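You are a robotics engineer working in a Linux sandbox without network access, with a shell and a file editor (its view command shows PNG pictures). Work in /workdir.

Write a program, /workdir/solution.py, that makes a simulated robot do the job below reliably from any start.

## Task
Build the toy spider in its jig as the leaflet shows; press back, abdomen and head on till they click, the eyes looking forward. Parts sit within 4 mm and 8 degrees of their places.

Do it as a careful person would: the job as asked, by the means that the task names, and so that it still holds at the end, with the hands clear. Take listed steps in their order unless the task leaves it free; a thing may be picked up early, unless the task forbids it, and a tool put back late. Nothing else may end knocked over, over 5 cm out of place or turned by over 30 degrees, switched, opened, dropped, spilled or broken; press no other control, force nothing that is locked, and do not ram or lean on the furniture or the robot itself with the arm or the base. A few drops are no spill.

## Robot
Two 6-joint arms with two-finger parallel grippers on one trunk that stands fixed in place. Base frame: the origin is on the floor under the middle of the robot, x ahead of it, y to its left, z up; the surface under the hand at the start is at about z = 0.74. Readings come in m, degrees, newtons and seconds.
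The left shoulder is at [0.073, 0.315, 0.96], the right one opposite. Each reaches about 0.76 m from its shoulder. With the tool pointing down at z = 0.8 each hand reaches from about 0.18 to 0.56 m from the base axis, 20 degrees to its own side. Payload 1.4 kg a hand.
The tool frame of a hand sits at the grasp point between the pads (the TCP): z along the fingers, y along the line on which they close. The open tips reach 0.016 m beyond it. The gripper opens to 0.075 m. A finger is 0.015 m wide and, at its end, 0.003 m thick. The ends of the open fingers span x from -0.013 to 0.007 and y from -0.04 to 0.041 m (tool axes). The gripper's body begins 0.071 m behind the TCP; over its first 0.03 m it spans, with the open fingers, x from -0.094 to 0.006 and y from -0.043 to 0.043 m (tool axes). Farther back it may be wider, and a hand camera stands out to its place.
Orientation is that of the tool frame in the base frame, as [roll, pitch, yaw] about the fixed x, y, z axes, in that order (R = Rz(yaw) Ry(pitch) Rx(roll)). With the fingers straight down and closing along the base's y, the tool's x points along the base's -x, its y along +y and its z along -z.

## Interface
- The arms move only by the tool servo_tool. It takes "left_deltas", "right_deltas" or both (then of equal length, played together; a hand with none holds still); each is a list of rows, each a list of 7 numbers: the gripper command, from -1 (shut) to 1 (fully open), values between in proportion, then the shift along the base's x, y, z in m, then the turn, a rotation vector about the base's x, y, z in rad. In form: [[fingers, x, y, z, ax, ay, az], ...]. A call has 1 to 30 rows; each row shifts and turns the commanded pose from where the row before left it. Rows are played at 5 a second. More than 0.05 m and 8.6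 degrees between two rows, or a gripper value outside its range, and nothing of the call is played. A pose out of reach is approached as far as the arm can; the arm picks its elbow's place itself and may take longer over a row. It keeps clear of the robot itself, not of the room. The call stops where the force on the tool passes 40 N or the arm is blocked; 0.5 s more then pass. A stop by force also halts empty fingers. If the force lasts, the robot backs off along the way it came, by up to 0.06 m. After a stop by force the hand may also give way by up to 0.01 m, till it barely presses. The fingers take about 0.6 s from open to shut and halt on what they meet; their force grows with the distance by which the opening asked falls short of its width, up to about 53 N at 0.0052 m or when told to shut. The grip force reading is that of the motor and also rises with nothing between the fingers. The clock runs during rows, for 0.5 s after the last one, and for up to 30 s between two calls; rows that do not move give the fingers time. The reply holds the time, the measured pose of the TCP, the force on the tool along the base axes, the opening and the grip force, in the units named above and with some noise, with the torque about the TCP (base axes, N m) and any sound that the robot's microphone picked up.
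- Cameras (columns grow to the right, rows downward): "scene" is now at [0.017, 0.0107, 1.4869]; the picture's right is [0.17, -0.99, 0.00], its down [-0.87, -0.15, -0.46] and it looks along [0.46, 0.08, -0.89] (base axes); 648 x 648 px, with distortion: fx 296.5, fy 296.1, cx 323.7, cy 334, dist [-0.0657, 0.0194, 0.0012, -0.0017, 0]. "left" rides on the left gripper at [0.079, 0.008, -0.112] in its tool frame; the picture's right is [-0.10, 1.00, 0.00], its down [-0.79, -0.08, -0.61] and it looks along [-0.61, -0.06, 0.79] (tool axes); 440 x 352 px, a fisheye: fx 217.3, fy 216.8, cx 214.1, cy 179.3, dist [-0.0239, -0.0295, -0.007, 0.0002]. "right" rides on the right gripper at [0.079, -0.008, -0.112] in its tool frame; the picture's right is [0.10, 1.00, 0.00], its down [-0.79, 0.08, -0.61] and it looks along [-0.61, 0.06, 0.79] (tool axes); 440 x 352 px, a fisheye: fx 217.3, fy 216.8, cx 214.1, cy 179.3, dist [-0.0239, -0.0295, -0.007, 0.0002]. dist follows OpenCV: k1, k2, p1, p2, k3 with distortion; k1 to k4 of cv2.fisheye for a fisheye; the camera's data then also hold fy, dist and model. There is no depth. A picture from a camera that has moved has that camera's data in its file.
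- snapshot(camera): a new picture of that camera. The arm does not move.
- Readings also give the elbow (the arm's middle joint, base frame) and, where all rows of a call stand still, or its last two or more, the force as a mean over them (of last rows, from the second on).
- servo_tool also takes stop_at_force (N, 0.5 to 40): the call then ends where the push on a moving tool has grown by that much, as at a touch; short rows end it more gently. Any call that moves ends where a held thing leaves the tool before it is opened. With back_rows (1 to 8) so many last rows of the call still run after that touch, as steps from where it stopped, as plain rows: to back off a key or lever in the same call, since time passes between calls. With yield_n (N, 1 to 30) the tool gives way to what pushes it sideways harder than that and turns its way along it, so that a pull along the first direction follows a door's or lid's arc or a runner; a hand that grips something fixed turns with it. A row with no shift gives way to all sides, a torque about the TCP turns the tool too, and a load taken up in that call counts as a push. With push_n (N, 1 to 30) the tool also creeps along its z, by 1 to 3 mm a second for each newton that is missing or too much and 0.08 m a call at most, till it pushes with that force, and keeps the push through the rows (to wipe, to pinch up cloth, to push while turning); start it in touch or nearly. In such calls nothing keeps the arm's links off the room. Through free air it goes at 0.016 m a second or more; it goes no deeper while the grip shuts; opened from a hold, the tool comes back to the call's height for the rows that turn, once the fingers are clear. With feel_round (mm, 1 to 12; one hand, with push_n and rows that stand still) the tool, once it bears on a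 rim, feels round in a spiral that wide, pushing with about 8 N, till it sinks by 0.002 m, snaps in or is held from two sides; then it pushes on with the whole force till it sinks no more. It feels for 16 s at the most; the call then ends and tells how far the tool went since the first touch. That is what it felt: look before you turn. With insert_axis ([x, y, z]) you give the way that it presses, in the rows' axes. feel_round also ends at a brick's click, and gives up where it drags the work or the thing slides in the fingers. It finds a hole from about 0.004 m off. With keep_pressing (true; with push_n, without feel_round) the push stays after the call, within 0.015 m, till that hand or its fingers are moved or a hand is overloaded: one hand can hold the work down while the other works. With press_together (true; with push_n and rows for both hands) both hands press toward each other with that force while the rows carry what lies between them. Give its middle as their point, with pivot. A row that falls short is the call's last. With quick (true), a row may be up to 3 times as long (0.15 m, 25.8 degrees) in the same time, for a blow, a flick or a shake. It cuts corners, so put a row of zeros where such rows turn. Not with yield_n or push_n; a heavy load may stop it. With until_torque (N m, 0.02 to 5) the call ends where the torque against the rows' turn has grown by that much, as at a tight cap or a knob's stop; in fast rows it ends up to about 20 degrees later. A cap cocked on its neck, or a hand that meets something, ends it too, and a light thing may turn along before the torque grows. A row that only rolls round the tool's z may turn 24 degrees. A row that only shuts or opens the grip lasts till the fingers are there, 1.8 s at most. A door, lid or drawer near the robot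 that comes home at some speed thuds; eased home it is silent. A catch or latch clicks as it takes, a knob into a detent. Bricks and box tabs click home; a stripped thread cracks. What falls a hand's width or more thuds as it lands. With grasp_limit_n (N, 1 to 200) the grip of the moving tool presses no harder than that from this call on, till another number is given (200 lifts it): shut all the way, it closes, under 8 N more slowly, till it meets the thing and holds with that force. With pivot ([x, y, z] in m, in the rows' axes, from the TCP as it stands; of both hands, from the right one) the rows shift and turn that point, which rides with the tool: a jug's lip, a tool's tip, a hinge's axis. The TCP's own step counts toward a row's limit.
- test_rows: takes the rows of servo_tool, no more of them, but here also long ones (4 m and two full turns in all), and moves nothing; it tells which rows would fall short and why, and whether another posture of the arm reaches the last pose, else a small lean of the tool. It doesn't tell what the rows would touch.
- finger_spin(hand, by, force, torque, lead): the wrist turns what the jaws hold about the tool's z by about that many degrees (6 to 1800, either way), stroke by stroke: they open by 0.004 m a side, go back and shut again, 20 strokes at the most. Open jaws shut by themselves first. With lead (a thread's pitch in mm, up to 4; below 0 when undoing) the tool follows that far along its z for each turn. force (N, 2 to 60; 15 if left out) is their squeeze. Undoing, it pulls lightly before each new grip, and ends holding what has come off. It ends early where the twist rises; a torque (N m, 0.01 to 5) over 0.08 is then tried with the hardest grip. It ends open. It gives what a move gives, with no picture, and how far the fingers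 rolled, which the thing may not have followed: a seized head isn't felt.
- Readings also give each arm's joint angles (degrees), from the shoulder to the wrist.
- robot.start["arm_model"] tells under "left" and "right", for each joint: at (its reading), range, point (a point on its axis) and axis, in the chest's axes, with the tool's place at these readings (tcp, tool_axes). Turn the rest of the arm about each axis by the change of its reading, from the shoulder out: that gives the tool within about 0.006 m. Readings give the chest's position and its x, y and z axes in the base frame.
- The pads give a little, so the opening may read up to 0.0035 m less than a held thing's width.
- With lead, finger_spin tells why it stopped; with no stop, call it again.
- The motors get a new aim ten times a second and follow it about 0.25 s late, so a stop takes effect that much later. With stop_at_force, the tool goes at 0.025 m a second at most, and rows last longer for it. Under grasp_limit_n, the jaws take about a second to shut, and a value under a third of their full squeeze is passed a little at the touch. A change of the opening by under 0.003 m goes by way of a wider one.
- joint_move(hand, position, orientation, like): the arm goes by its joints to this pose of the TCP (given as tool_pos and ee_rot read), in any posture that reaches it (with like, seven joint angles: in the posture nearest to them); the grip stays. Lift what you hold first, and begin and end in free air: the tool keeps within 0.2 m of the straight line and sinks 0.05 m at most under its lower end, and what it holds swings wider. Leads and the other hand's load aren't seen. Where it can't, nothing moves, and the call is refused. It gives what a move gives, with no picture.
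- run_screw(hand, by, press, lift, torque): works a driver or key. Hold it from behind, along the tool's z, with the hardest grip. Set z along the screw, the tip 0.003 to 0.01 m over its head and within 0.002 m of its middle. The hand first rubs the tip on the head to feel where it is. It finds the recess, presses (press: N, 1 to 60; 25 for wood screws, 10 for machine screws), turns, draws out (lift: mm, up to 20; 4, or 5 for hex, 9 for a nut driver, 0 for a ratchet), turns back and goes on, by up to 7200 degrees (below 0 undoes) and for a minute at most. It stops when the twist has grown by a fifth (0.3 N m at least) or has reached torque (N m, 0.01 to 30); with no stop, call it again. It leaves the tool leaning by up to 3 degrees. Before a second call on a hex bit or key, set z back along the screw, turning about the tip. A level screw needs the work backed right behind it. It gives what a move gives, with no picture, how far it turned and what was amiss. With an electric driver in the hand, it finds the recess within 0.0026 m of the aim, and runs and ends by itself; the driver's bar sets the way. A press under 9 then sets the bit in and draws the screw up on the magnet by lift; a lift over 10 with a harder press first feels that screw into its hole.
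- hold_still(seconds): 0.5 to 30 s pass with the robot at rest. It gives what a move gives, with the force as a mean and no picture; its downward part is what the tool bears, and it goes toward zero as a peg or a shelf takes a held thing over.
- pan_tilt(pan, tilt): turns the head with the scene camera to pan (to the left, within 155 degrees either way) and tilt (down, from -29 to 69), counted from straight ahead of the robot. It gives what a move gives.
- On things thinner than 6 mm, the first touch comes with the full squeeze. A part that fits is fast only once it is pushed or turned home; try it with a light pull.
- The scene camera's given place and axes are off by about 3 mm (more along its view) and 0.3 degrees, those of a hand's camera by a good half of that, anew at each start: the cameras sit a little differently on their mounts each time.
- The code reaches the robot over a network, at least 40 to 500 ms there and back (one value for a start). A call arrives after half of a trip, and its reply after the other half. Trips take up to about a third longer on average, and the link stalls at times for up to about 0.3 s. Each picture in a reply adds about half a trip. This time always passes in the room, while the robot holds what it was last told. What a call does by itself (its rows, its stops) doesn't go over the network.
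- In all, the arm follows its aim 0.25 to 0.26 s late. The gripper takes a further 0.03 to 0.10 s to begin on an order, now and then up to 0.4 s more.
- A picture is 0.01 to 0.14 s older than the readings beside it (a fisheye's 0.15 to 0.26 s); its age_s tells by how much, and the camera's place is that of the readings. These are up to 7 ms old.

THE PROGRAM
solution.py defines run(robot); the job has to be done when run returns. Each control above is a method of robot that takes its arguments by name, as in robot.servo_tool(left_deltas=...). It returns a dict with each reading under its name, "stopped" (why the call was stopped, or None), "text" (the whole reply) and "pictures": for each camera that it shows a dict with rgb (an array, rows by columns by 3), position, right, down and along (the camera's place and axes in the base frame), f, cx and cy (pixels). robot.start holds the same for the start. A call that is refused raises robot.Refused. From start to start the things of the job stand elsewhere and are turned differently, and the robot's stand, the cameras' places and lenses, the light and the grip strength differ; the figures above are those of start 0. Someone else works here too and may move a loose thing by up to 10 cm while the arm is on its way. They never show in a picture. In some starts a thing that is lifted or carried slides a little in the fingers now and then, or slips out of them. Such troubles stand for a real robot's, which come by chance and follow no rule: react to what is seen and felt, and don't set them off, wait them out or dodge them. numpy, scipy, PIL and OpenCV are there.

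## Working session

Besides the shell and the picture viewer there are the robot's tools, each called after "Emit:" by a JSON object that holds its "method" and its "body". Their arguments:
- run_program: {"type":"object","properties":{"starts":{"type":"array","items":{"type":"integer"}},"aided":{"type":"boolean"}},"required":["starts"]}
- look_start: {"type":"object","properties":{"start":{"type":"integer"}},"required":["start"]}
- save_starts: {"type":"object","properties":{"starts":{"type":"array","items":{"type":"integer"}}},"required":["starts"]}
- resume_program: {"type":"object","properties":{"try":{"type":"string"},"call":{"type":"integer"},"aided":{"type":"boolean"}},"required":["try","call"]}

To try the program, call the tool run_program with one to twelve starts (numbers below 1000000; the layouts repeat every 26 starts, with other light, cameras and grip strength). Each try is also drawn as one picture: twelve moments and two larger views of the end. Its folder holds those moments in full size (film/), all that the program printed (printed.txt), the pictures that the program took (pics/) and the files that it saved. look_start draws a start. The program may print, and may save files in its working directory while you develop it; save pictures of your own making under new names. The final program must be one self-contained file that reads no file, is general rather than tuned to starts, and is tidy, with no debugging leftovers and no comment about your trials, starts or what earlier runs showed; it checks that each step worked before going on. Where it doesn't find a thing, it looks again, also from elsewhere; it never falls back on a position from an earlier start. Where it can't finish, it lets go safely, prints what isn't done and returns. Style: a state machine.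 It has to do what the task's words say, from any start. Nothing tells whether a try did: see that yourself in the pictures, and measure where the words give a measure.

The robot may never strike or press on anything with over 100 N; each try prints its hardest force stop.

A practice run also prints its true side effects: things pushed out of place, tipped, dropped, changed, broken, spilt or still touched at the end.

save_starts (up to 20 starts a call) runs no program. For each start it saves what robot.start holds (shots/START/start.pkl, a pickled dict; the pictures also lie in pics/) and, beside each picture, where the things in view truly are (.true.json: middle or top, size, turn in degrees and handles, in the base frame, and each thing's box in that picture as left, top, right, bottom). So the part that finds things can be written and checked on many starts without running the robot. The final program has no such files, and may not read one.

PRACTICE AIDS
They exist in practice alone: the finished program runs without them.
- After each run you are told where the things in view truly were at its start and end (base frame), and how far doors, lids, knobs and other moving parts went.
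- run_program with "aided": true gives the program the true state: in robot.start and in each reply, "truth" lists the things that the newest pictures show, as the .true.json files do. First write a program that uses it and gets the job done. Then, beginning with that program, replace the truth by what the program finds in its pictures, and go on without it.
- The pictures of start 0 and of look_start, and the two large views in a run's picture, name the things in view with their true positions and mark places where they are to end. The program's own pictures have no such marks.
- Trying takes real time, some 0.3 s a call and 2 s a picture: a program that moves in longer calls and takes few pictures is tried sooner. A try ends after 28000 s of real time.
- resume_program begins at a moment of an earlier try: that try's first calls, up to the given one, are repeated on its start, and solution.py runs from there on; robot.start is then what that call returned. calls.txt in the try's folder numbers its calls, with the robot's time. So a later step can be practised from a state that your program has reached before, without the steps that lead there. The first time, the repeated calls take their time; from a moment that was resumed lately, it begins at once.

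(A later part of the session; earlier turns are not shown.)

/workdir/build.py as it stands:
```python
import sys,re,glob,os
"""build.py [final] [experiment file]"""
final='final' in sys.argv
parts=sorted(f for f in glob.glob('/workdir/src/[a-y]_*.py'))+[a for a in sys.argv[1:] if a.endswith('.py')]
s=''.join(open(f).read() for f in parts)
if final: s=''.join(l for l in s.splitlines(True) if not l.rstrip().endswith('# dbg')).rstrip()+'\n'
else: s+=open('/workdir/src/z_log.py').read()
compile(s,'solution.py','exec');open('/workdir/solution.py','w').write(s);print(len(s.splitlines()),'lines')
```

```bash
cd /workdir && cat src/g_arm.py
```

```text
# ---------------------------------------------------------------- one arm

WIDE = 0.075                        # the jaws' full opening
SAFE_Z = TABLE_Z + 0.085            # whatever stays above this height passes over the kit
TRUNK = np.array([0.175, 0.915])    # x and z of the upper front edge of the robot's trunk, with a little room
LEAST_BEND = 38 * DEG               # with the elbow much straighter, the force reading can't be trusted
SLACK = np.array([1.0, 1.0, 1.5, 0.7, 1.3, 1.3]) * DEG      # more than each joint's friction and play take up


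class Trouble(Exception):
    """A step did not work; `lost` is a thing that has to be found anew."""

    def __init__(self, text, lost=None):
        super().__init__(text)
        self.lost = lost


def hand_parts(opening):
    """The shapes of the hand with their poses in the tool's frame."""
    fingers = [(shape, pose(p=EY * side * opening / 2)) for side, shape in FINGERS.items()]
    return fingers + [(PALM, np.eye(4)), (CAMERA, np.eye(4))]


HAND_CORNERS = thinned(np.vstack([apply(T, shape.solid.corners) for shape, T in hand_parts(WIDE)]), 8 * MM)


def difference(A, B):
    """The shift and the turn, along the room's axes, that lead from pose B to pose A."""
    return np.r_[A[:3, 3] - B[:3, 3], rotvec(A[:3, :3] @ B[:3, :3].T)]


def changed(T, change):
    """The pose that differs from T by this much."""
    return pose(rot(change[3:]) @ T[:3, :3], T[:3, 3] + change[:3])


def way_out(T):
    """The steepest direction in which open jaws can leave what lies between them."""
    return unit(UP - T[:3, 1] * T[2, 1])


def intrusion(leaflet, points, margin):
    """How far some points must draw back to keep a margin from the leaflet."""
    x, y, z = apply(inv(leaflet.pose), points).T
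    depth, half, height = LEAFLET_SIZE * MM
    return np.max((x - z * depth / height + margin)[(np.abs(y) < half + margin) & (z < height + margin)], initial=0)


class Arm:
    """Moves by true poses. It learns from sightings how its readings err, and from these how it trails."""

    def __init__(self, robot, name):
        self.robot, self.name, self.kin = robot, name, Kinematics(robot.start, name)
        self.error = np.zeros(9)                # of the joint readings, then of the base's place
        self.doubt = np.diag(np.r_[np.full(6, 2.5 * DEG), np.full(3, 6 * MM)] ** 2)
        self.trails = []                        # joint angles, and how far the tool came to rest from its command there
        self.sighted_at, self.leaflet, self.parked, self.clicked = None, None, False, False
        self.held, self.in_hand, self.held_width, self.opening = None, np.eye(4), 0.0, WIDE
        self.take(robot.start)
        self.command = self.read
        self.mount = inv(self.read) @ Picture(robot.start["pictures"][name]).pose

    def take(self, reply):
        self.reply = reply
        self.listen(reply)
        turn = Rotation.from_euler("xyz", reply[self.name + "_ee_rot"], degrees=True)
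        self.read = pose(turn.as_matrix(), reply[self.name + "_tool_pos"])
        self.joints, self.width = self.kin.inverse(self.read), reply[self.name + "_width"]
        self.push = reply.get(self.name + "_mean force", reply[self.name + "_force"])[2]
        self.update()

    def listen(self, reply):
        sounds = [line for line in reply.get("text", "").splitlines() if "heard" in line]
        self.clicked |= any("snap" in line or "click" in line for line in sounds)

    def update(self):
        self.pose = shifted(self.kin.forward(self.joints + self.error[:6])[0], self.error[6:])
        if self.held:
            self.held.pose = self.pose @ self.in_hand

    def correct(self, T):
        """Learn that the tool truly stands at T."""
        travel = 0.0 if self.sighted_at is None else norm(self.joints - self.sighted_at)
        self.doubt[:6, :6] += np.eye(6) * (0.15 * DEG + 0.008 * travel) ** 2
        J = np.c_[self.kin.forward(self.joints + self.error[:6])[1], np.eye(6)[:, :3]]
        gain = self.doubt @ J.T @ np.linalg.inv(J @ self.doubt @ J.T + np.diag(spread(0.1, 0.05) ** 2))
        for _ in range(4):
            self.error += gain @ difference(T, self.pose)
            self.update()
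        self.doubt -= gain @ J @ self.doubt
        self.sighted_at = self.joints

    def joints_for(self, poses):
        return self.kin.inverse(pose(p=-self.error[6:]) @ poses) - self.error[:6]

    def margin(self, poses):
        """How far inside its reach the arm is at some tool poses and on the way down to them."""
        poses = np.reshape(poses, (-1, 4, 4))
        x, z = (poses[:, i, :3] @ HAND_CORNERS.T + poses[:, i, 3:] - edge for i, edge in zip((0, 2), TRUNK))
        margins = [self.kin.margin(pose(p=UP * up - self.error[6:]) @ poses, self.error[:6]) for up in (0, 0.07)]
        return np.min(margins + [np.maximum(x, z).min(1) / (2 * MM)], 0)

    def strain(self, poses):
        """What it costs to work at some tool poses, near the end of the reach or with the wrist rolled far."""
        roll = np.abs(self.kin.inverse(poses)[..., 5]).ravel()
        return 2 * roll + np.interp(self.margin(poses), (0, 4, 14), (60, 7, 0), left=np.inf)

    def trail(self, q):
        """How far the tool will rest from its command, judging by the nearest postures so far."""
        if not self.trails:
            return np.zeros(6)
        postures, trails = map(np.array, zip(*self.trails))
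        return np.average(trails, 0, (norm(postures - q) ** 2 + (6 * DEG) ** 2) ** -2)

    def play(self, rows):
        """Play rows of shift and turn, and tell whether they all went through."""
        for first in range(0, len(rows), 30):
            grip = np.clip(2 * self.opening / WIDE - 1, -1, 1)
            deltas = [[float(v) for v in (grip, *row)] for row in rows[first:first + 30]]
            self.take(self.robot.servo_tool(**{self.name + "_deltas": deltas}))
            for row in deltas:
                self.command = changed(self.command, row[1:])
            short = "out of reach" in self.reply["text"]
            if short or self.reply["stopped"]:
                self.command = self.read
            if self.held and (self.width < 0.6 * self.held_width or "left the tool" in self.reply["text"]):
                part, self.held = self.held, None
                raise Trouble(f"the {part.shape.name} slipped out of the fingers", part)
            if short:
                return False
            if self.reply["stopped"]:
                raise Trouble(f"the {self.name} arm met something")
        return True

    def through(self, path, step, rest):
        """Command a path of joint readings, in straight rows of at most `step` (for all or for each), then rest."""
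        rows, last = [], self.command
        for q, most in zip(np.clip(path, *(self.kin.limits + (2 * DEG, -2 * DEG)).T), np.broadcast_to(step, len(path))):
            goal = changed(self.kin.forward(q)[0], self.trail(q))
            change, last = difference(goal, last), goal
            count = int(max(norm(change[:3]) / most, norm(change[3:]) / (7 * DEG))) + 1
            rows += [change / count] * count
        self.parked = False
        return self.play(rows + [np.zeros(6)] * rest)

    def move(self, *poses, step=4 * MM, rest=1):
        return self.through(self.joints_for(np.array(poses)), step, rest)

    def grip(self, opening):
        self.opening = opening
        self.play([np.zeros(6)] * 2)

    def withdraw(self, opening):
        """Open the jaws and take them off what lay between them."""
        self.held = None
        self.grip(opening)
        if self.is_low():
            self.move(shifted(self.pose, way_out(self.pose) * 0.024), step=6 * MM)

    def is_low(self):
        return self.above(self.pose)[2, 3] > self.pose[2, 3] + 5 * MM

    def above(self, T):
        """A tool pose raised till hand and load pass over the kit, short of leaflet, trunk and full stretch."""
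        load = [apply(self.in_hand, self.held.shape.cloud)] if self.held else []
        points = apply(T, np.vstack([HAND_CORNERS] + load))
        shift = UP * max(0.0, SAFE_Z - points[:, 2].min())
        shift += EX * np.max(TRUNK[0] + 0.01 - points[(points + shift)[:, 2] < TRUNK[1] + 0.01, 0], initial=0)
        if self.leaflet:
            shift -= EX * intrusion(self.leaflet, points + shift, 0.025)
        for _ in range(12):
            if self.joints_for(shifted(T, shift))[2] < LEAST_BEND:
                shift -= unit((T[:3, 3] - self.kin.base) * (1, 1, 0)) * 3 * MM
        return shifted(T, shift)

    def travel(self, T, opening=None):
        """Rise, then swing over the kit till the tool stands above T. The jaws change only once they are clear."""
        if opening is not None:
            if opening != self.opening and self.is_low():
                self.move(self.above(self.pose), step=0.02, rest=0)
            self.opening = opening
        first, last = self.kin.inverse([self.above(self.pose), self.above(T)])
        count = int(np.abs((last - first) / (3, 5, 6, 6, 6, 6)).max() / DEG) + 2
        path = [self.above(self.kin.forward(q)[0]) for q in np.linspace(first, last, count)]
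        if not self.move(*path, step=0.04) and norm(self.pose[:3, 3] - path[-1][:3, 3]) > 0.03:
            raise Trouble(f"the {self.name} arm was held up on its way")
        self.catch_up()

    def catch_up(self):
        """Wait till the joints stand still, since a picture is older than the readings."""
        for _ in range(4):
            before = self.joints
            self.play([np.zeros(6)])
            if np.abs(self.joints - before).max() < 0.7 * DEG:
                break

    def settle(self, T, back=UP):
        """Come to rest at T, always from the same side, so that friction and play repeat."""
        start, goal = self.joints_for(np.array([shifted(T, back * 0.01), T]))
        run_up = start + SLACK * np.r_[1, np.sign(start - goal)[1:4], 1, 1]
        if self.through([start, run_up, run_up, start, goal], np.array([12, 10, 10, 6, 4]) * MM, 1):
            self.trails.append((goal, difference(self.command, self.read)))
        note("settle", difference(T, self.pose) / spread(1, 1), self.push)  # dbg

    def park(self):
        if not self.parked:
            aside = (0.2, 0.16 * np.sign(self.kin.base[1]), 0.04)
            self.travel(pose(np.diag([-1.0, 1, -1]), self.kin.base + aside))
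            self.parked = True

    def look_down_at(self, point, aside=0.0):
        """Take a picture of a place on the table from above, so far to one side of it."""
        out = unit((point - self.kin.base) * (1, 1, 0))
        across = np.cross(UP, out)
        over = np.r_[point[:2], TABLE_Z + 0.112] + across * aside
        poses = np.array([self.above(pose(rot(-across * lean * DEG) @ np.c_[-out, across, -UP], over - out * short))
                          for short in np.arange(0.02, 0.44, 0.02) for lean in range(0, 41, 10)])
        T = poses[np.minimum(self.margin(poses), 12).argmax()]
        self.travel(shifted(T, UP * 0.01), 0.01)
        self.settle(T)
        return self.look()

    def look(self):
        reply = self.robot.snapshot(camera=self.name)
        self.listen(reply)
        picture = Picture(reply["pictures"][self.name])
        picture.pose, picture.pivot = self.pose @ self.mount, inv(self.mount)
        picture.hidden_by = [(shape.solid, picture.pivot @ T) for shape, T in hand_parts(self.width)[:3]]
        return picture

    def find_mount(self):
        """Learn where the camera sits on the hand from the outline of the fingers."""
        for opening, doubt in ((WIDE, 2.0), (0.02, 0.5)):
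            self.grip(opening)
            picture = self.look()
            picture.pose, picture.pivot, picture.hidden_by = self.mount, np.eye(4), []
            parts = [Thing(*part) for part in hand_parts(self.width)[:3]]
            adjust({picture: spread(doubt, doubt / 10)}, {part: FIXED for part in parts[:2]}, parts, (5, 3, 1.5))
            note("mount", twist(inv(self.mount) @ picture.pose) / spread(1, 1))  # dbg
            self.mount = picture.pose
```

```bash
cd /workdir && python3 build.py && grep -c "" solution.py && grep -n "DROP\|def mishap" -A2 solution.py | head
```

```text
2054 lines
2054
2053:    def mishap(builder):
2054-        pass
```

Emit:
{"method": "run_program", "body": {"starts": [154,155,156,157,158,159,160,161,162,163,164,165]}}

```text
start 154: the program ran to its end; ended at 717 s after 332 calls; force stops 0; side effects: none; picture: runs/026_start154/film.png
truly, at the start (base frame, m): short leg middle [0.398, 0.208, 0.775], turned 126.0 degrees; short leg middle [0.435, 0.235, 0.775], turned 126.0 degrees; long leg middle [0.468, 0.268, 0.777], turned 126.0 degrees; long leg middle [0.505, 0.295, 0.777], turned 126.0 degrees; short leg middle [0.492, -0.264, 0.775], turned -79.0 degrees; short leg middle [0.537, -0.256, 0.775], turned -79.0 degrees; long leg middle [0.584, -0.255, 0.777], turned -79.0 degrees; long leg middle [0.629, -0.246, 0.777], turned -79.0 degrees; spider back middle [0.689, 0.142, 0.752], turned 58.0 degrees; spider abdomen middle [0.352, -0.016, 0.764], turned -18.0 degrees; spider head middle [0.355, -0.306, 0.756], turned -171.0 degrees; house side middle [0.31, 0.62, 0.779], turned -90.0 degrees; bare tree middle [0.385, 0.62, 0.796], turned -90.0 degrees; window gable middle [0.46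, 0.62, 0.811], turned -90.0 degrees; slotted block middle [0.385, 0.62, 0.748], turned -90.0 degrees; treat insert middle [0.545, -0.54, 0.764], turned -80.0 degrees
truly, at the end (base frame, m): short leg middle [0.54, 0.062, 0.775], turned 105.0 degrees; short leg middle [0.571, 0.062, 0.775], turned 74.0 degrees; long leg middle [0.509, 0.053, 0.777], turned 133.0 degrees; long leg middle [0.603, 0.052, 0.777], turned 44.0 degrees; short leg middle [0.571, -0.052, 0.775], turned -75.0 degrees; short leg middle [0.541, -0.053, 0.775], turned -104.0 degrees; long leg middle [0.509, -0.044, 0.777], turned -134.0 degrees; long leg middle [0.603, -0.043, 0.777], turned -45.0 degrees; spider back middle [0.555, 0.005, 0.781], turned 1.0 degrees; spider abdomen middle [0.615, 0.005, 0.782], turned -8.0 degrees; spider head middle [0.502, 0.005, 0.774], turned -90.0 degrees; house side middle [0.31, 0.62, 0.779], turned -90.0 degrees; bare tree middle [0.385, 0.62, 0.796], turned -90.0 degrees; slotted block middle [0.385, 0.62, 0.748], turned -90.0 degrees; window gable middle [0.46, 0.62, 0.811], turned -90.0 degrees; ball of twine middle [0.571, 0.433, 0.776], turned -65.0 degrees
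The spider is built.

start 155: the program ran to its end; ended at 602 s after 336 calls; force stops 0; side effects: none; picture: runs/026_start155/film.png
truly, at the start (base frame, m): short leg middle [0.388, 0.296, 0.775], turned 96.0 degrees; short leg middle [0.433, 0.3, 0.775], turned 96.0 degrees; long leg middle [0.478, 0.313, 0.777], turned 96.0 degrees; long leg middle [0.524, 0.318, 0.777], turned 96.0 degrees; short leg middle [0.404, -0.228, 0.775], turned -89.0 degrees; short leg middle [0.45, -0.227, 0.775], turned -89.0 degrees; long leg middle [0.497, -0.234, 0.777], turned -89.0 degrees; long leg middle [0.543, -0.233, 0.777], turned -89.0 degrees; spider back middle [0.547, 0.178, 0.752], turned -123.0 degrees; spider abdomen middle [0.737, -0.269, 0.764], turned 5.0 degrees; spider head middle [0.688, -0.183, 0.756], turned -165.0 degrees; leg block middle [0.456, 0.307, 0.751], turned -84.0 degrees; treat insert middle [0.495, -0.54, 0.764], turned -80.0 degrees; spider belly middle [0.508, 0.005, 0.762], turned -90.0 degrees; leg block middle [0.473, -0.231, 0.751], turned -89.0 degrees; ball of twine middle [0.513, 0.452, 0.776], turned -95.0 degrees
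truly, at the end (base frame, m): short leg middle [0.52, 0.063, 0.775], turned 75.0 degrees; short leg middle [0.49, 0.063, 0.775], turned 105.0 degrees; long leg middle [0.553, 0.053, 0.777], turned 44.0 degrees; long leg middle [0.458, 0.053, 0.777], turned 134.0 degrees; short leg middle [0.52, -0.051, 0.775], turned -75.0 degrees; short leg middle [0.49, -0.052, 0.775], turned -105.0 degrees; long leg middle [0.553, -0.042, 0.777], turned -46.0 degrees; long leg middle [0.458, -0.042, 0.777], turned -134.0 degrees; spider back middle [0.505, 0.006, 0.781], turned -149.0 degrees; spider abdomen middle [0.565, 0.006, 0.782], turned 49.0 degrees; spider head middle [0.452, 0.006, 0.774], turned -92.0 degrees; house side middle [0.26, 0.62, 0.779], turned -90.0 degrees; bare tree middle [0.335, 0.62, 0.796], turned -90.0 degrees; window gable middle [0.41, 0.62, 0.811], turned -90.0 degrees; slotted block middle [0.335, 0.62, 0.748], turned -90.0 degrees; ball of twine middle [0.513, 0.452, 0.776], turned -95.0 degrees
In state PICK: the head does not lie as was thought.
The spider is built.

start 156: the program ran to its end; ended at 578 s after 322 calls; force stops 0; side effects: none; picture: runs/026_start156/film.png
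truly, at the start (base frame, m): short leg middle [0.471, 0.444, 0.775], turned 93.0 degrees; short leg middle [0.517, 0.447, 0.775], turned 93.0 degrees; long leg middle [0.562, 0.458, 0.777], turned 93.0 degrees; long leg middle [0.608, 0.461, 0.777], turned 93.0 degrees; short leg middle [0.485, -0.176, 0.775], turned -91.0 degrees; short leg middle [0.531, -0.177, 0.775], turned -91.0 degrees; long leg middle [0.577, -0.186, 0.777], turned -91.0 degrees; long leg middle [0.623, -0.187, 0.777], turned -91.0 degrees; spider back middle [0.467, 0.33, 0.752], turned 90.0 degrees; spider abdomen middle [0.434, -0.066, 0.764], turned 64.0 degrees; spider head middle [0.416, 0.107, 0.756], turned -125.0 degrees; treat insert middle [0.545, -0.39, 0.764], turned -80.0 degrees; house side middle [0.31, 0.77, 0.779], turned -90.0 degrees; party bucket middle [0.545, -0.625, 0.812], turned -180.0 degrees; bare tree middle [0.385, 0.77, 0.796], turned -90.0 degrees; leg block middle [0.554, -0.182, 0.751], turned -91.0 degrees
truly, at the end (base frame, m): short leg middle [0.54, 0.212, 0.775], turned 104.0 degrees; short leg middle [0.57, 0.212, 0.775], turned 75.0 degrees; long leg middle [0.507, 0.203, 0.777], turned 135.0 degrees; long leg middle [0.602, 0.202, 0.777], turned 45.0 degrees; short leg middle [0.539, 0.098, 0.775], turned -105.0 degrees; short leg middle [0.57, 0.098, 0.775], turned -74.0 degrees; long leg middle [0.508, 0.107, 0.777], turned -134.0 degrees; long leg middle [0.603, 0.108, 0.777], turned -44.0 degrees; spider back middle [0.554, 0.155, 0.781], turned 22.0 degrees; spider abdomen middle [0.614, 0.155, 0.782], turned 58.0 degrees; spider head middle [0.501, 0.155, 0.774], turned -90.0 degrees; ball of twine middle [0.527, 0.59, 0.776], turned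 -115.0 degrees; leg block middle [0.542, 0.455, 0.751], turned -87.0 degrees; treat insert middle [0.545, -0.39, 0.764], turned -80.0 degrees; party bucket middle [0.545, -0.625, 0.812], turned -180.0 degrees; house side middle [0.31, 0.77, 0.779], turned -90.0 degrees
The spider is built.

start 157: the program ran to its end; ended at 569 s after 325 calls; force stops 0; side effects: none; picture: runs/026_start157/film.png
truly, at the start (base frame, m): short leg middle [0.522, 0.242, 0.775], turned 86.0 degrees; short leg middle [0.568, 0.24, 0.775], turned 86.0 degrees; long leg middle [0.615, 0.245, 0.777], turned 86.0 degrees; long leg middle [0.661, 0.242, 0.777], turned 86.0 degrees; short leg middle [0.381, -0.242, 0.775], turned -84.0 degrees; short leg middle [0.427, -0.237, 0.775], turned -84.0 degrees; long leg middle [0.473, -0.24, 0.777], turned -84.0 degrees; long leg middle [0.519, -0.235, 0.777], turned -84.0 degrees; spider back middle [0.702, 0.073, 0.752], turned 125.0 degrees; spider abdomen middle [0.68, -0.224, 0.764], turned -76.0 degrees; spider head middle [0.359, -0.06, 0.756], turned 128.0 degrees; house side middle [0.31, 0.62, 0.779], turned -90.0 degrees; bare tree middle [0.385, 0.62, 0.796], turned -90.0 degrees; window gable middle [0.46, 0.62, 0.811], turned -90.0 degrees; slotted block middle [0.385, 0.62, 0.748], turned -90.0 degrees; treat insert middle [0.545, -0.54, 0.764], turned -80.0 degrees
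truly, at the end (base frame, m): short leg middle [0.54, 0.063, 0.775], turned 105.0 degrees; short leg middle [0.571, 0.063, 0.775], turned 75.0 degrees; long leg middle [0.509, 0.054, 0.777], turned 134.0 degrees; long leg middle [0.602, 0.054, 0.777], turned 46.0 degrees; short leg middle [0.57, -0.052, 0.775], turned -76.0 degrees; short leg middle [0.54, -0.051, 0.775], turned -106.0 degrees; long leg middle [0.509, -0.042, 0.777], turned -134.0 degrees; long leg middle [0.603, -0.041, 0.777], turned -44.0 degrees; spider back middle [0.555, 0.006, 0.781], turned 58.0 degrees; spider abdomen middle [0.615, 0.006, 0.782], turned -31.0 degrees; spider head middle [0.502, 0.006, 0.774], turned -90.0 degrees; house side middle [0.31, 0.62, 0.779], turned -90.0 degrees; slotted block middle [0.385, 0.62, 0.748], turned -90.0 degrees; window gable middle [0.46, 0.62, 0.811], turned -90.0 degrees; ball of twine middle [0.542, 0.381, 0.776], turned -94.0 degrees; treat insert middle [0.545, -0.54, 0.764], turned -80.0 degrees
The spider is built.

start 158: the program ran to its end; ended at 583 s after 316 calls; force stops 0; side effects: none; picture: runs/026_start158/film.png
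truly, at the start (base frame, m): short leg middle [0.335, 0.186, 0.775], turned 91.0 degrees; short leg middle [0.381, 0.187, 0.775], turned 91.0 degrees; long leg middle [0.427, 0.196, 0.777], turned 91.0 degrees; long leg middle [0.473, 0.197, 0.777], turned 91.0 degrees; short leg middle [0.415, -0.35, 0.775], turned -52.0 degrees; short leg middle [0.451, -0.322, 0.775], turned -52.0 degrees; long leg middle [0.492, -0.3, 0.777], turned -52.0 degrees; long leg middle [0.529, -0.272, 0.777], turned -52.0 degrees; spider back middle [0.301, 0.026, 0.752], turned -113.0 degrees; spider abdomen middle [0.321, -0.122, 0.764], turned -2.0 degrees; spider head middle [0.482, -0.172, 0.756], turned 2.0 degrees; leg block middle [0.404, 0.191, 0.751], turned -89.0 degrees; spider belly middle [0.509, -0.045, 0.762], turned -90.0 degrees; treat insert middle [0.495, -0.59, 0.764], turned -80.0 degrees; leg block middle [0.472, -0.311, 0.751], turned -52.0 degrees; ball of twine middle [0.465, 0.334, 0.776], turned -60.0 degrees
truly, at the end (base frame, m): short leg middle [0.49, 0.012, 0.775], turned 105.0 degrees; short leg middle [0.521, 0.012, 0.775], turned 75.0 degrees; long leg middle [0.458, 0.003, 0.777], turned 134.0 degrees; long leg middle [0.553, 0.002, 0.777], turned 44.0 degrees; short leg middle [0.52, -0.102, 0.775], turned -75.0 degrees; short leg middle [0.489, -0.102, 0.775], turned -105.0 degrees; long leg middle [0.552, -0.093, 0.777], turned -45.0 degrees; long leg middle [0.458, -0.093, 0.777], turned -135.0 degrees; spider back middle [0.505, -0.045, 0.781], turned -99.0 degrees; spider abdomen middle [0.565, -0.045, 0.782], turned -8.0 degrees; spider head middle [0.452, -0.045, 0.774], turned -91.0 degrees; house side middle [0.26, 0.57, 0.779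], turned -90.0 degrees; bare tree middle [0.335, 0.57, 0.796], turned -90.0 degrees; window gable middle [0.41, 0.57, 0.811], turned -90.0 degrees; slotted block middle [0.335, 0.57, 0.748], turned -90.0 degrees; ball of twine middle [0.465, 0.334, 0.776], turned -60.0 degrees
The spider is built.

start 159: the program ran to its end; ended at 598 s after 330 calls; force stops 0; side effects: none; picture: runs/026_start159/film.png
truly, at the start (base frame, m): short leg middle [0.368, 0.17, 0.775], turned 88.0 degrees; short leg middle [0.414, 0.169, 0.775], turned 88.0 degrees; long leg middle [0.46, 0.175, 0.777], turned 88.0 degrees; long leg middle [0.506, 0.173, 0.777], turned 88.0 degrees; short leg middle [0.473, -0.318, 0.775], turned -96.0 degrees; short leg middle [0.519, -0.323, 0.775], turned -96.0 degrees; long leg middle [0.563, -0.336, 0.777], turned -96.0 degrees; long leg middle [0.609, -0.341, 0.777], turned -96.0 degrees; spider back middle [0.318, 0.006, 0.752], turned 62.0 degrees; spider abdomen middle [0.34, -0.192, 0.764], turned -77.0 degrees; spider head middle [0.641, 0.053, 0.756], turned 146.0 degrees; bare tree middle [0.335, 0.57, 0.796], turned -90.0 degrees; house side middle [0.26, 0.57, 0.779], turned -90.0 degrees; window gable middle [0.41, 0.57, 0.811], turned -90.0 degrees; slotted block middle [0.335, 0.57, 0.748], turned -90.0 degrees; ball of twine middle [0.469, 0.35, 0.776], turned -67.0 degrees
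truly, at the end (base frame, m): short leg middle [0.49, 0.013, 0.775], turned 106.0 degrees; short leg middle [0.521, 0.013, 0.775], turned 75.0 degrees; long leg middle [0.458, 0.004, 0.777], turned 134.0 degrees; long leg middle [0.553, 0.002, 0.777], turned 44.0 degrees; short leg middle [0.49, -0.102, 0.775], turned -105.0 degrees; short leg middle [0.52, -0.102, 0.775], turned -76.0 degrees; long leg middle [0.553, -0.092, 0.777], turned -46.0 degrees; long leg middle [0.458, -0.092, 0.777], turned -135.0 degrees; spider back middle [0.505, -0.045, 0.781], turned 78.0 degrees; spider abdomen middle [0.565, -0.045, 0.782], turned -69.0 degrees; spider head middle [0.452, -0.045, 0.774], turned -89.0 degrees; bare tree middle [0.335, 0.57, 0.796], turned -90.0 degrees; house side middle [0.26, 0.57, 0.779], turned -90.0 degrees; window gable middle [0.41, 0.57, 0.811], turned -90.0 degrees; slotted block middle [0.335, 0.57, 0.748], turned -90.0 degrees; ball of twine middle [0.469, 0.35, 0.776], turned -67.0 degrees
The spider is built.

start 160: the program ran to its end; ended at 619 s after 321 calls; force stops 0; side effects: none; picture: runs/026_start160/film.png
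truly, at the start (base frame, m): short leg middle [0.328, 0.427, 0.775], turned 81.0 degrees; short leg middle [0.374, 0.42, 0.775], turned 81.0 degrees; long leg middle [0.42, 0.421, 0.777], turned 81.0 degrees; long leg middle [0.466, 0.414, 0.777], turned 81.0 degrees; short leg middle [0.334, -0.188, 0.775], turned -71.0 degrees; short leg middle [0.378, -0.173, 0.775], turned -71.0 degrees; long leg middle [0.424, -0.165, 0.777], turned -71.0 degrees; long leg middle [0.467, -0.15, 0.777], turned -71.0 degrees; spider back middle [0.682, 0.371, 0.752], turned 88.0 degrees; spider abdomen middle [0.355, 0.011, 0.764], turned -154.0 degrees; spider head middle [0.631, -0.075, 0.756], turned 142.0 degrees; leg block middle [0.401, -0.169, 0.751], turned -71.0 degrees; leg block middle [0.397, 0.42, 0.751], turned -99.0 degrees; spider belly middle [0.508, 0.155, 0.762], turned -90.0 degrees; ball of twine middle [0.431, 0.594, 0.776], turned -84.0 degrees
truly, at the end (base frame, m): short leg middle [0.489, 0.212, 0.775], turned 105.0 degrees; short leg middle [0.52, 0.212, 0.775], turned 75.0 degrees; long leg middle [0.457, 0.203, 0.777], turned 135.0 degrees; long leg middle [0.552, 0.203, 0.777], turned 45.0 degrees; short leg middle [0.52, 0.098, 0.775], turned -75.0 degrees; short leg middle [0.49, 0.098, 0.775], turned -104.0 degrees; long leg middle [0.553, 0.109, 0.777], turned -44.0 degrees; long leg middle [0.458, 0.108, 0.777], turned -135.0 degrees; spider back middle [0.505, 0.155, 0.781], turned 154.0 degrees; spider abdomen middle [0.565, 0.155, 0.782], turned -160.0 degrees; spider head middle [0.452, 0.156, 0.774], turned -89.0 degrees; leg block middle [0.397, 0.421, 0.751], turned -99.0 degrees; ball of twine middle [0.431, 0.594, 0.776],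 turned -84.0 degrees; treat insert middle [0.495, -0.39, 0.764], turned -80.0 degrees; party bucket middle [0.495, -0.625, 0.812], turned -180.0 degrees; window gable middle [0.41, 0.77, 0.811], turned -90.0 degrees
The spider is built.

start 161: the program ran to its end; ended at 876 s after 453 calls; force stops 0; side effects: none; picture: runs/026_start161/film.png
truly, at the start (base frame, m): short leg middle [0.487, 0.413, 0.775], turned 70.0 degrees; short leg middle [0.53, 0.397, 0.775], turned 70.0 degrees; long leg middle [0.576, 0.389, 0.777], turned 70.0 degrees; long leg middle [0.619, 0.373, 0.777], turned 70.0 degrees; short leg middle [0.466, -0.229, 0.775], turned -94.0 degrees; short leg middle [0.512, -0.233, 0.775], turned -94.0 degrees; long leg middle [0.557, -0.244, 0.777], turned -94.0 degrees; long leg middle [0.603, -0.248, 0.777], turned -94.0 degrees; spider back middle [0.619, -0.051, 0.752], turned 139.0 degrees; spider abdomen middle [0.522, -0.084, 0.764], turned -40.0 degrees; spider head middle [0.318, -0.018, 0.756], turned 144.0 degrees; treat insert middle [0.495, -0.44, 0.764], turned -80.0 degrees; spider belly middle [0.509, 0.105, 0.762], turned -90.0 degrees; party bucket middle [0.495, -0.675, 0.812], turned 180.0 degrees; leg block middle [0.535, -0.239, 0.751], turned -94.0 degrees; leg block middle [0.553, 0.393, 0.751], turned -110.0 degrees
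truly, at the end (base frame, m): short leg middle [0.52, 0.162, 0.775], turned 75.0 degrees; short leg middle [0.489, 0.162, 0.775], turned 106.0 degrees; long leg middle [0.458, 0.153, 0.777], turned 135.0 degrees; long leg middle [0.552, 0.152, 0.777], turned 45.0 degrees; short leg middle [0.489, 0.048, 0.775], turned -106.0 degrees; short leg middle [0.52, 0.048, 0.775], turned -75.0 degrees; long leg middle [0.458, 0.057, 0.777], turned -135.0 degrees; long leg middle [0.553, 0.058, 0.777], turned -44.0 degrees; spider back middle [0.505, 0.105, 0.781], turned -176.0 degrees; spider abdomen middle [0.565, 0.105, 0.782], turned -53.0 degrees; spider head middle [0.452, 0.105, 0.774], turned -91.0 degrees; ball of twine middle [0.428, 0.552, 0.776], turned -84.0 degrees; treat insert middle [0.495, -0.44, 0.764], turned -80.0 degrees; bare tree middle [0.335, 0.72, 0.796], turned -90.0 degrees; house side middle [0.26, 0.72, 0.779], turned -90.0 degrees; window gable middle [0.41, 0.72, 0.811], turned -90.0 degrees
In state AIM: the right hand did not get where it should.
In state AIM: the right hand did not get where it should.
The spider is built.

start 162: the program ran to its end; ended at 704 s after 333 calls; force stops 0; side effects: none; picture: runs/026_start162/film.png
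truly, at the start (base frame, m): short leg middle [0.31, 0.2, 0.775], turned 90.0 degrees; short leg middle [0.356, 0.2, 0.775], turned 90.0 degrees; long leg middle [0.402, 0.208, 0.777], turned 90.0 degrees; long leg middle [0.448, 0.208, 0.777], turned 90.0 degrees; short leg middle [0.536, -0.223, 0.775], turned -72.0 degrees; short leg middle [0.58, -0.209, 0.775], turned -72.0 degrees; long leg middle [0.626, -0.203, 0.777], turned -72.0 degrees; long leg middle [0.67, -0.189, 0.777], turned -72.0 degrees; spider back middle [0.673, -0.032, 0.752], turned -70.0 degrees; spider abdomen middle [0.424, -0.383, 0.764], turned 155.0 degrees; spider head middle [0.562, 0.188, 0.756], turned -11.0 degrees; leg block middle [0.379, 0.204, 0.751], turned -90.0 degrees; treat insert middle [0.495, -0.54, 0.764], turned -80.0 degrees; spider belly middle [0.508, 0.005, 0.762], turned -90.0 degrees; ball of twine middle [0.45, 0.444, 0.776], turned -80.0 degrees; party bucket middle [0.495, -0.775, 0.812], turned -180.0 degrees
truly, at the end (base frame, m): short leg middle [0.49, 0.063, 0.775], turned 104.0 degrees; short leg middle [0.52, 0.062, 0.775], turned 75.0 degrees; long leg middle [0.458, 0.053, 0.777], turned 135.0 degrees; long leg middle [0.553, 0.052, 0.777], turned 45.0 degrees; short leg middle [0.521, -0.052, 0.775], turned -75.0 degrees; short leg middle [0.49, -0.052, 0.775], turned -105.0 degrees; long leg middle [0.553, -0.042, 0.777], turned -44.0 degrees; long leg middle [0.459, -0.044, 0.777], turned -134.0 degrees; spider back middle [0.505, 0.005, 0.781], turned -23.0 degrees; spider abdomen middle [0.565, 0.005, 0.782], turned -140.0 degrees; spider head middle [0.452, 0.005, 0.774], turned -91.0 degrees; house side middle [0.26, 0.62, 0.779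], turned -90.0 degrees; bare tree middle [0.335, 0.62, 0.796], turned -90.0 degrees; ball of twine middle [0.45, 0.444, 0.776], turned -80.0 degrees; window gable middle [0.41, 0.62, 0.811], turned -90.0 degrees; slotted block middle [0.335, 0.62, 0.748], turned -90.0 degrees
The spider is built.

start 163: the program ran to its end; ended at 589 s after 329 calls; force stops 0; side effects: none; picture: runs/026_start163/film.png
truly, at the start (base frame, m): short leg middle [0.318, 0.345, 0.775], turned 91.0 degrees; short leg middle [0.364, 0.345, 0.775], turned 91.0 degrees; long leg middle [0.41, 0.354, 0.777], turned 91.0 degrees; long leg middle [0.456, 0.355, 0.777], turned 91.0 degrees; short leg middle [0.503, -0.161, 0.775], turned -75.0 degrees; short leg middle [0.547, -0.149, 0.775], turned -75.0 degrees; long leg middle [0.593, -0.145, 0.777], turned -75.0 degrees; long leg middle [0.638, -0.134, 0.777], turned -75.0 degrees; spider back middle [0.762, 0.357, 0.752], turned 102.0 degrees; spider abdomen middle [0.655, 0.08, 0.764], turned 87.0 degrees; spider head middle [0.399, -0.156, 0.756], turned -149.0 degrees; treat insert middle [0.495, -0.44, 0.764], turned -80.0 degrees; leg block middle [0.387, 0.35, 0.751], turned -89.0 degrees; spider belly middle [0.508, 0.105, 0.762], turned -90.0 degrees; party bucket middle [0.495, -0.675, 0.812], turned -180.0 degrees
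truly, at the end (base frame, m): short leg middle [0.52, 0.162, 0.775], turned 76.0 degrees; short leg middle [0.49, 0.162, 0.775], turned 105.0 degrees; long leg middle [0.458, 0.153, 0.777], turned 135.0 degrees; long leg middle [0.553, 0.153, 0.777], turned 45.0 degrees; short leg middle [0.521, 0.048, 0.775], turned -75.0 degrees; short leg middle [0.49, 0.048, 0.775], turned -105.0 degrees; long leg middle [0.458, 0.057, 0.777], turned -134.0 degrees; long leg middle [0.553, 0.058, 0.777], turned -44.0 degrees; spider back middle [0.505, 0.105, 0.781], turned 8.0 degrees; spider abdomen middle [0.565, 0.105, 0.782], turned 82.0 degrees; spider head middle [0.452, 0.105, 0.774], turned -90.0 degrees; leg block middle [0.388, 0.351, 0.751], turned -89.0 degrees; treat insert middle [0.495, -0.44, 0.764], turned -80.0 degrees; ball of twine middle [0.516, 0.489, 0.776], turned -57.0 degrees; house side middle [0.26, 0.72, 0.779], turned -90.0 degrees; bare tree middle [0.335, 0.72, 0.796], turned -90.0 degrees
The spider is built.

start 164: the program ran to its end; ended at 608 s after 335 calls; force stops 0; side effects: none; picture: runs/026_start164/film.png
truly, at the start (base frame, m): short leg middle [0.544, 0.243, 0.775], turned 81.0 degrees; short leg middle [0.589, 0.235, 0.775], turned 81.0 degrees; long leg middle [0.636, 0.236, 0.777], turned 81.0 degrees; long leg middle [0.682, 0.228, 0.777], turned 81.0 degrees; short leg middle [0.413, -0.293, 0.775], turned -86.0 degrees; short leg middle [0.458, -0.29, 0.775], turned -86.0 degrees; long leg middle [0.505, -0.295, 0.777], turned -86.0 degrees; long leg middle [0.551, -0.291, 0.777], turned -86.0 degrees; spider back middle [0.347, 0.158, 0.752], turned 24.0 degrees; spider abdomen middle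 [0.406, -0.167, 0.764], turned 139.0 degrees; spider head middle [0.675, -0.269, 0.756], turned 144.0 degrees; house side middle [0.31, 0.62, 0.779], turned -90.0 degrees; bare tree middle [0.385, 0.62, 0.796], turned -90.0 degrees; slotted block middle [0.385, 0.62, 0.748], turned -90.0 degrees; window gable middle [0.46, 0.62, 0.811], turned -90.0 degrees; leg block middle [0.482, -0.292, 0.751], turned -86.0 degrees
truly, at the end (base frame, m): short leg middle [0.571, 0.062, 0.775], turned 75.0 degrees; short leg middle [0.541, 0.062, 0.775], turned 104.0 degrees; long leg middle [0.603, 0.052, 0.777], turned 45.0 degrees; long leg middle [0.508, 0.053, 0.777], turned 135.0 degrees; short leg middle [0.571, -0.052, 0.775], turned -74.0 degrees; short leg middle [0.54, -0.052, 0.775], turned -105.0 degrees; long leg middle [0.508, -0.043, 0.777], turned -135.0 degrees; long leg middle [0.604, -0.042, 0.777], turned -44.0 degrees; spider back middle [0.555, 0.005, 0.781], turned 32.0 degrees; spider abdomen middle [0.615, 0.005, 0.782], turned 165.0 degrees; spider head middle [0.502, 0.005, 0.774], turned -92.0 degrees; house side middle [0.31, 0.62, 0.779], turned -90.0 degrees; bare tree middle [0.385, 0.62, 0.796], turned -90.0 degrees; slotted block middle [0.385, 0.62, 0.748], turned -90.0 degrees; window gable middle [0.46, 0.62, 0.811], turned -90.0 degrees; leg block middle [0.482, -0.294, 0.751], turned -86.0 degrees
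The spider is built.

start 165: the program ran to its end; ended at 720 s after 339 calls; force stops 0; side effects: none; picture: runs/026_start165/film.png
truly, at the start (base frame, m): short leg middle [0.464, 0.296, 0.775], turned 87.0 degrees; short leg middle [0.51, 0.294, 0.775], turned 87.0 degrees; long leg middle [0.556, 0.299, 0.777], turned 87.0 degrees; long leg middle [0.602, 0.297, 0.777], turned 87.0 degrees; short leg middle [0.454, -0.304, 0.775], turned -86.0 degrees; short leg middle [0.5, -0.3, 0.775], turned -86.0 degrees; long leg middle [0.547, -0.305, 0.777], turned -86.0 degrees; long leg middle [0.593, -0.301, 0.777], turned -86.0 degrees; spider back middle [0.541, 0.166, 0.752], turned 172.0 degrees; spider abdomen middle [0.357, -0.144, 0.764], turned 3.0 degrees; spider head middle [0.511, -0.197, 0.756], turned 91.0 degrees; bare tree middle [0.335, 0.62, 0.796], turned -90.0 degrees; house side middle [0.26, 0.62, 0.779], turned -90.0 degrees; window gable middle [0.41, 0.62, 0.811], turned -90.0 degrees; slotted block middle [0.335, 0.62, 0.748], turned -90.0 degrees; treat insert middle [0.495, -0.54, 0.764], turned -80.0 degrees
truly, at the end (base frame, m): short leg middle [0.52, 0.062, 0.775], turned 76.0 degrees; short leg middle [0.49, 0.062, 0.775], turned 106.0 degrees; long leg middle [0.553, 0.052, 0.777], turned 45.0 degrees; long leg middle [0.458, 0.053, 0.777], turned 135.0 degrees; short leg middle [0.52, -0.052, 0.775], turned -76.0 degrees; short leg middle [0.49, -0.052, 0.775], turned -106.0 degrees; long leg middle [0.458, -0.043, 0.777], turned -134.0 degrees; long leg middle [0.553, -0.043, 0.777], turned -45.0 degrees; spider back middle [0.505, 0.005, 0.781], turned 116.0 degrees; spider abdomen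 middle [0.565, 0.005, 0.782], turned 5.0 degrees; spider head middle [0.452, 0.005, 0.774], turned -89.0 degrees; bare tree middle [0.335, 0.62, 0.796], turned -90.0 degrees; house side middle [0.26, 0.62, 0.779], turned -90.0 degrees; window gable middle [0.41, 0.62, 0.811], turned -90.0 degrees; slotted block middle [0.335, 0.62, 0.748], turned -90.0 degrees; ball of twine middle [0.507, 0.431, 0.776], turned -64.0 degrees
In state APPROACH: the abdomen is not seen where it was.
The spider is built.
```

```bash
cd /workdir; n=$(grep -n TROUBLE runs/026_start161/notes.txt | head -1 | cut -d: -f1); grep -n "=====\|TROUBLE" runs/026_start161/notes.txt; sed -n "$((n-60)),$((n+30))p" runs/026_start161/notes.txt | grep -v "STATE\|miss"
```

```text
30:c23 p6 ===== short leg left True 5 14.00 15.10
70:c46 p13 ===== short leg left True 6 14.00 15.09
110:c71 p20 ===== short leg right True 14 14.00 41.32
149:c92 p27 ===== short leg right True 23 14.00 50.94
202:c121 p36 ===== long leg right True 14 14.00 40.85
242:c145 p43 ===== long leg right True 38 6.00 36.84
450:c252 p74 TROUBLE the right hand did not get where it should
476:c265 p78 TROUBLE the right hand did not get where it should
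498:c288 p81 ===== long leg left True 7 14.00 21.93
535:c310 p88 ===== long leg left True 10 14.00 26.53
575:c334 p95 ===== long leg left True 8 14.00 17.53
628:c365 p103 ===== back right True 14 56.00 40.00
670:c391 p111 ===== abdomen left True 10 50.00 30.00
710:c417 p118 ===== head left True 4 34.00 15.00
c224 p65 settle [ 1.7  1.7  1.   0.1 -0.4 -0. ] 0.80
c225 p66 held 0.89 [ 0.3  0.2 -0.3  1.6  1.5  0.4] 5.00
c225 p66 jig 0.95 0.84 [-0.2 -0.2 -0.8 -0.1  0.1 -0. ] belly [0.5 0.6 0.4]
c225 p66 load [ 3.5  1.9 12.3 -0.1 -0.8 -0.3] 
c226 p66 settle [ 2.3  1.   0.7  0.3 -0.4  0. ] 1.70
c227 p66 settle [ 2.1  1.2  1.8  0.4 -0.3  0.1] 1.90
c228 p66 settle [ 2.9  0.9 -0.1  0.1 -0.2  0.1] 1.80
c228 p66 MISS 3.07
c229 p66 PECK 9 8.92 5.72
c230 p67 held 0.93 [ 0.4  0.3 -0.2  1.4  1.2  0.4] 5.00
c230 p67 jig 0.96 0.77 [ 0.3  0.1  0.9  0.  -0.1  0.1] belly [0.6 0.6 0.6]
c230 p67 load [-0.5  0.3 10.3  0.   1.  -0.1] 
c232 p67 settle [ 3.8  1.  -0.4  0.3 -0.4  0.2] 1.90
c233 p68 held 0.90 [ 0.4  0.2 -0.2  1.5  1.1  0.4] 5.00
c233 p68 jig 0.95 0.79 [-0.7  0.1 -1.  -0.  -0.  -0. ] belly [0.3 0.6 0.6]
c233 p68 load [ 6.9 -3.4 13.9 -0.  -0.4 -0.4] 
c234 p68 settle [ 2.9  1.4 -0.4  0.3 -0.3 -0. ] 1.70
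c235 p69 held 0.90 [ 0.4  0.2 -0.2  1.5  1.1  0.4] 5.00
c235 p69 jig 0.96 0.80 [ 0.1  0.   0.2 -0.   0.  -0. ] belly [0.5 0.6 0.5]
c235 p69 load [ 6.5 -2.7 15.   0.  -0.4  0.1] 
c236 p69 settle [ 3.2  1.   0.9  0.3 -0.2  0.1] 1.80
c237 p69 settle [ 2.7  1.2 -0.7  0.4 -0.2  0.1] 1.10
c238 p69 settle [ 2.8  0.4  0.1  0.4 -0.3  0. ] 2.10
c238 p69 MISS 3.14
c239 p69 PECK 10 9.65 5.29
c240 p70 held 0.92 [ 0.5  0.2 -0.1  1.5  0.9  0.4] 5.00
c240 p70 jig 0.96 0.82 [ 0.3  0.2  0.3  0.1 -0.1  0.1] belly [0.5 0.6 0.6]
c240 p70 load [ 2.1 -2.6 10.2  0.   0.7  0. ] 
c242 p70 settle [ 3.3  0.9 -1.3  0.3 -0.3  0.1] 2.60
c243 p71 held 0.91 [ 0.4  0.3 -0.2  1.5  1.   0.4] 5.00
c243 p71 jig 0.95 0.82 [ 0.1 -0.8 -0.6 -0.1  0.  -0.2] belly [0.5 0.5 0.7]
c243 p71 load [ 7.   0.7 15.   0.1 -0.6 -0.3] 
c244 p71 settle [ 3.   2.1 -1.2  0.3 -0.2  0.3] 1.50
c245 p72 held 0.91 [ 0.4  0.2 -0.3  1.5  1.4  0.4] 5.00
c245 p72 jig 0.95 0.85 [-0.1  0.6  0.3  0.   0.1  0.2] belly [0.5 0.5 0.6]
c245 p72 load [ 6.9  0.7 15.8 -0.1 -0.8 -0.1] 
c246 p72 settle [ 4.   1.9 -1.1  0.3 -0.7  0.1] 2.30
c247 p73 held 0.90 [ 0.3  0.1 -0.5  1.2  1.9  0.4] 5.00
c247 p73 jig 0.95 0.87 [-0.  -0.3 -0.  -0.1 -0.  -0. ] belly [0.7 0.5 0.4]
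c247 p73 load [ 8.4 -0.1 14.9 -0.5 -1.2  0.2] 
c248 p73 settle [ 3.1  2.  -2.2  0.3 -0.2  0.3] 1.60
c249 p74 held 0.91 [ 0.5  0.1 -0.1  1.   0.8  0.4] 5.00
c249 p74 jig 0.95 0.74 [ 0.2  0.1  0.1  0.   0.  -0. ] belly [0.6 0.5 0.5]
c249 p74 load [ 6.   0.9 17.6 -0.1  0.7 -0.1] 
c250 p74 settle [ 3.2  1.6 -3.2  0.3 -0.3 -0.1] 1.80
c251 p74 settle [ 2.8  1.9 -2.8  0.3 -0.3  0.2] 1.50
c252 p74 settle [ 4.1  1.8 -3.3  0.2 -0.4 -0. ] 1.10
c252 p74 MISS 4.99
c252 p74 TROUBLE the right hand did not get where it should
c256 p75 held 0.92 [ 1.  -0.3  0.5 -0.8 -0.7  0.3] 5.00
c256 p75 jig 0.97 0.91 [ 0.2  0.7 -0.6  0.1 -0.  -0.1] belly [ 0.8  0.5 -0.1]
c256 p75 load [ 7.1 -1.9 80.4 -1.6  1.3  1.9] 
c257 p75 settle [ 3.6  2.4 -3.8  0.2 -0.2  0.3] 2.30
c258 p76 held 0.90 [ 0.6 -0.   0.1 -0.3  0.1  0. ] 5.00
c258 p76 jig 0.94 0.86 [-0.6 -0.2  0.3 -0.1 -0.1  0.1] belly [0.4 0.5 0.4]
c258 p76 load [ 8.2  0.8 18.4  0.7 -1.1 -0.8] 
c259 p76 settle [ 3.9  2.5 -3.3  0.2 -0.3  0.1] 2.30
c260 p77 held 0.91 [ 0.4  0.  -0.2 -0.1  1.1 -0. ] 5.00
c260 p77 jig 0.96 0.86 [-0.2 -0.1  0.2 -0.1  0.  -0.1] belly [0.5 0.6 0.4]
c260 p77 load [ 8.9  0.9 17.3  0.1 -1.4 -0.3] 
c261 p77 settle [ 3.1  1.9 -3.1 -0.1 -0.4  0.1] 1.70
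c262 p78 held 0.90 [0.6 0.  0.1 0.1 0.5 0.1] 5.00
c262 p78 jig 0.94 0.78 [ 0.3 -0.1 -0.2  0.   0.1  0.1] belly [0.4 0.5 0.4]
c262 p78 load [ 6.2  1.  18.1 -0.3  0.3 -0.3] 
c263 p78 settle [ 3.3  2.5 -2.8  0.2 -0.4  0.1] 0.90
c264 p78 settle [ 3.6  2.  -2.9  0.1 -0.2  0.2] 1.10
c265 p78 settle [ 2.8  2.8 -3.3  0.1 -0.2  0.2] 0.40
c265 p78 MISS 4.33
c265 p78 TROUBLE the right hand did not get where it should
c269 p79 held 0.95 [ 0.7 -0.2  0.6 -0.7 -0.4  0.1] 5.00
```

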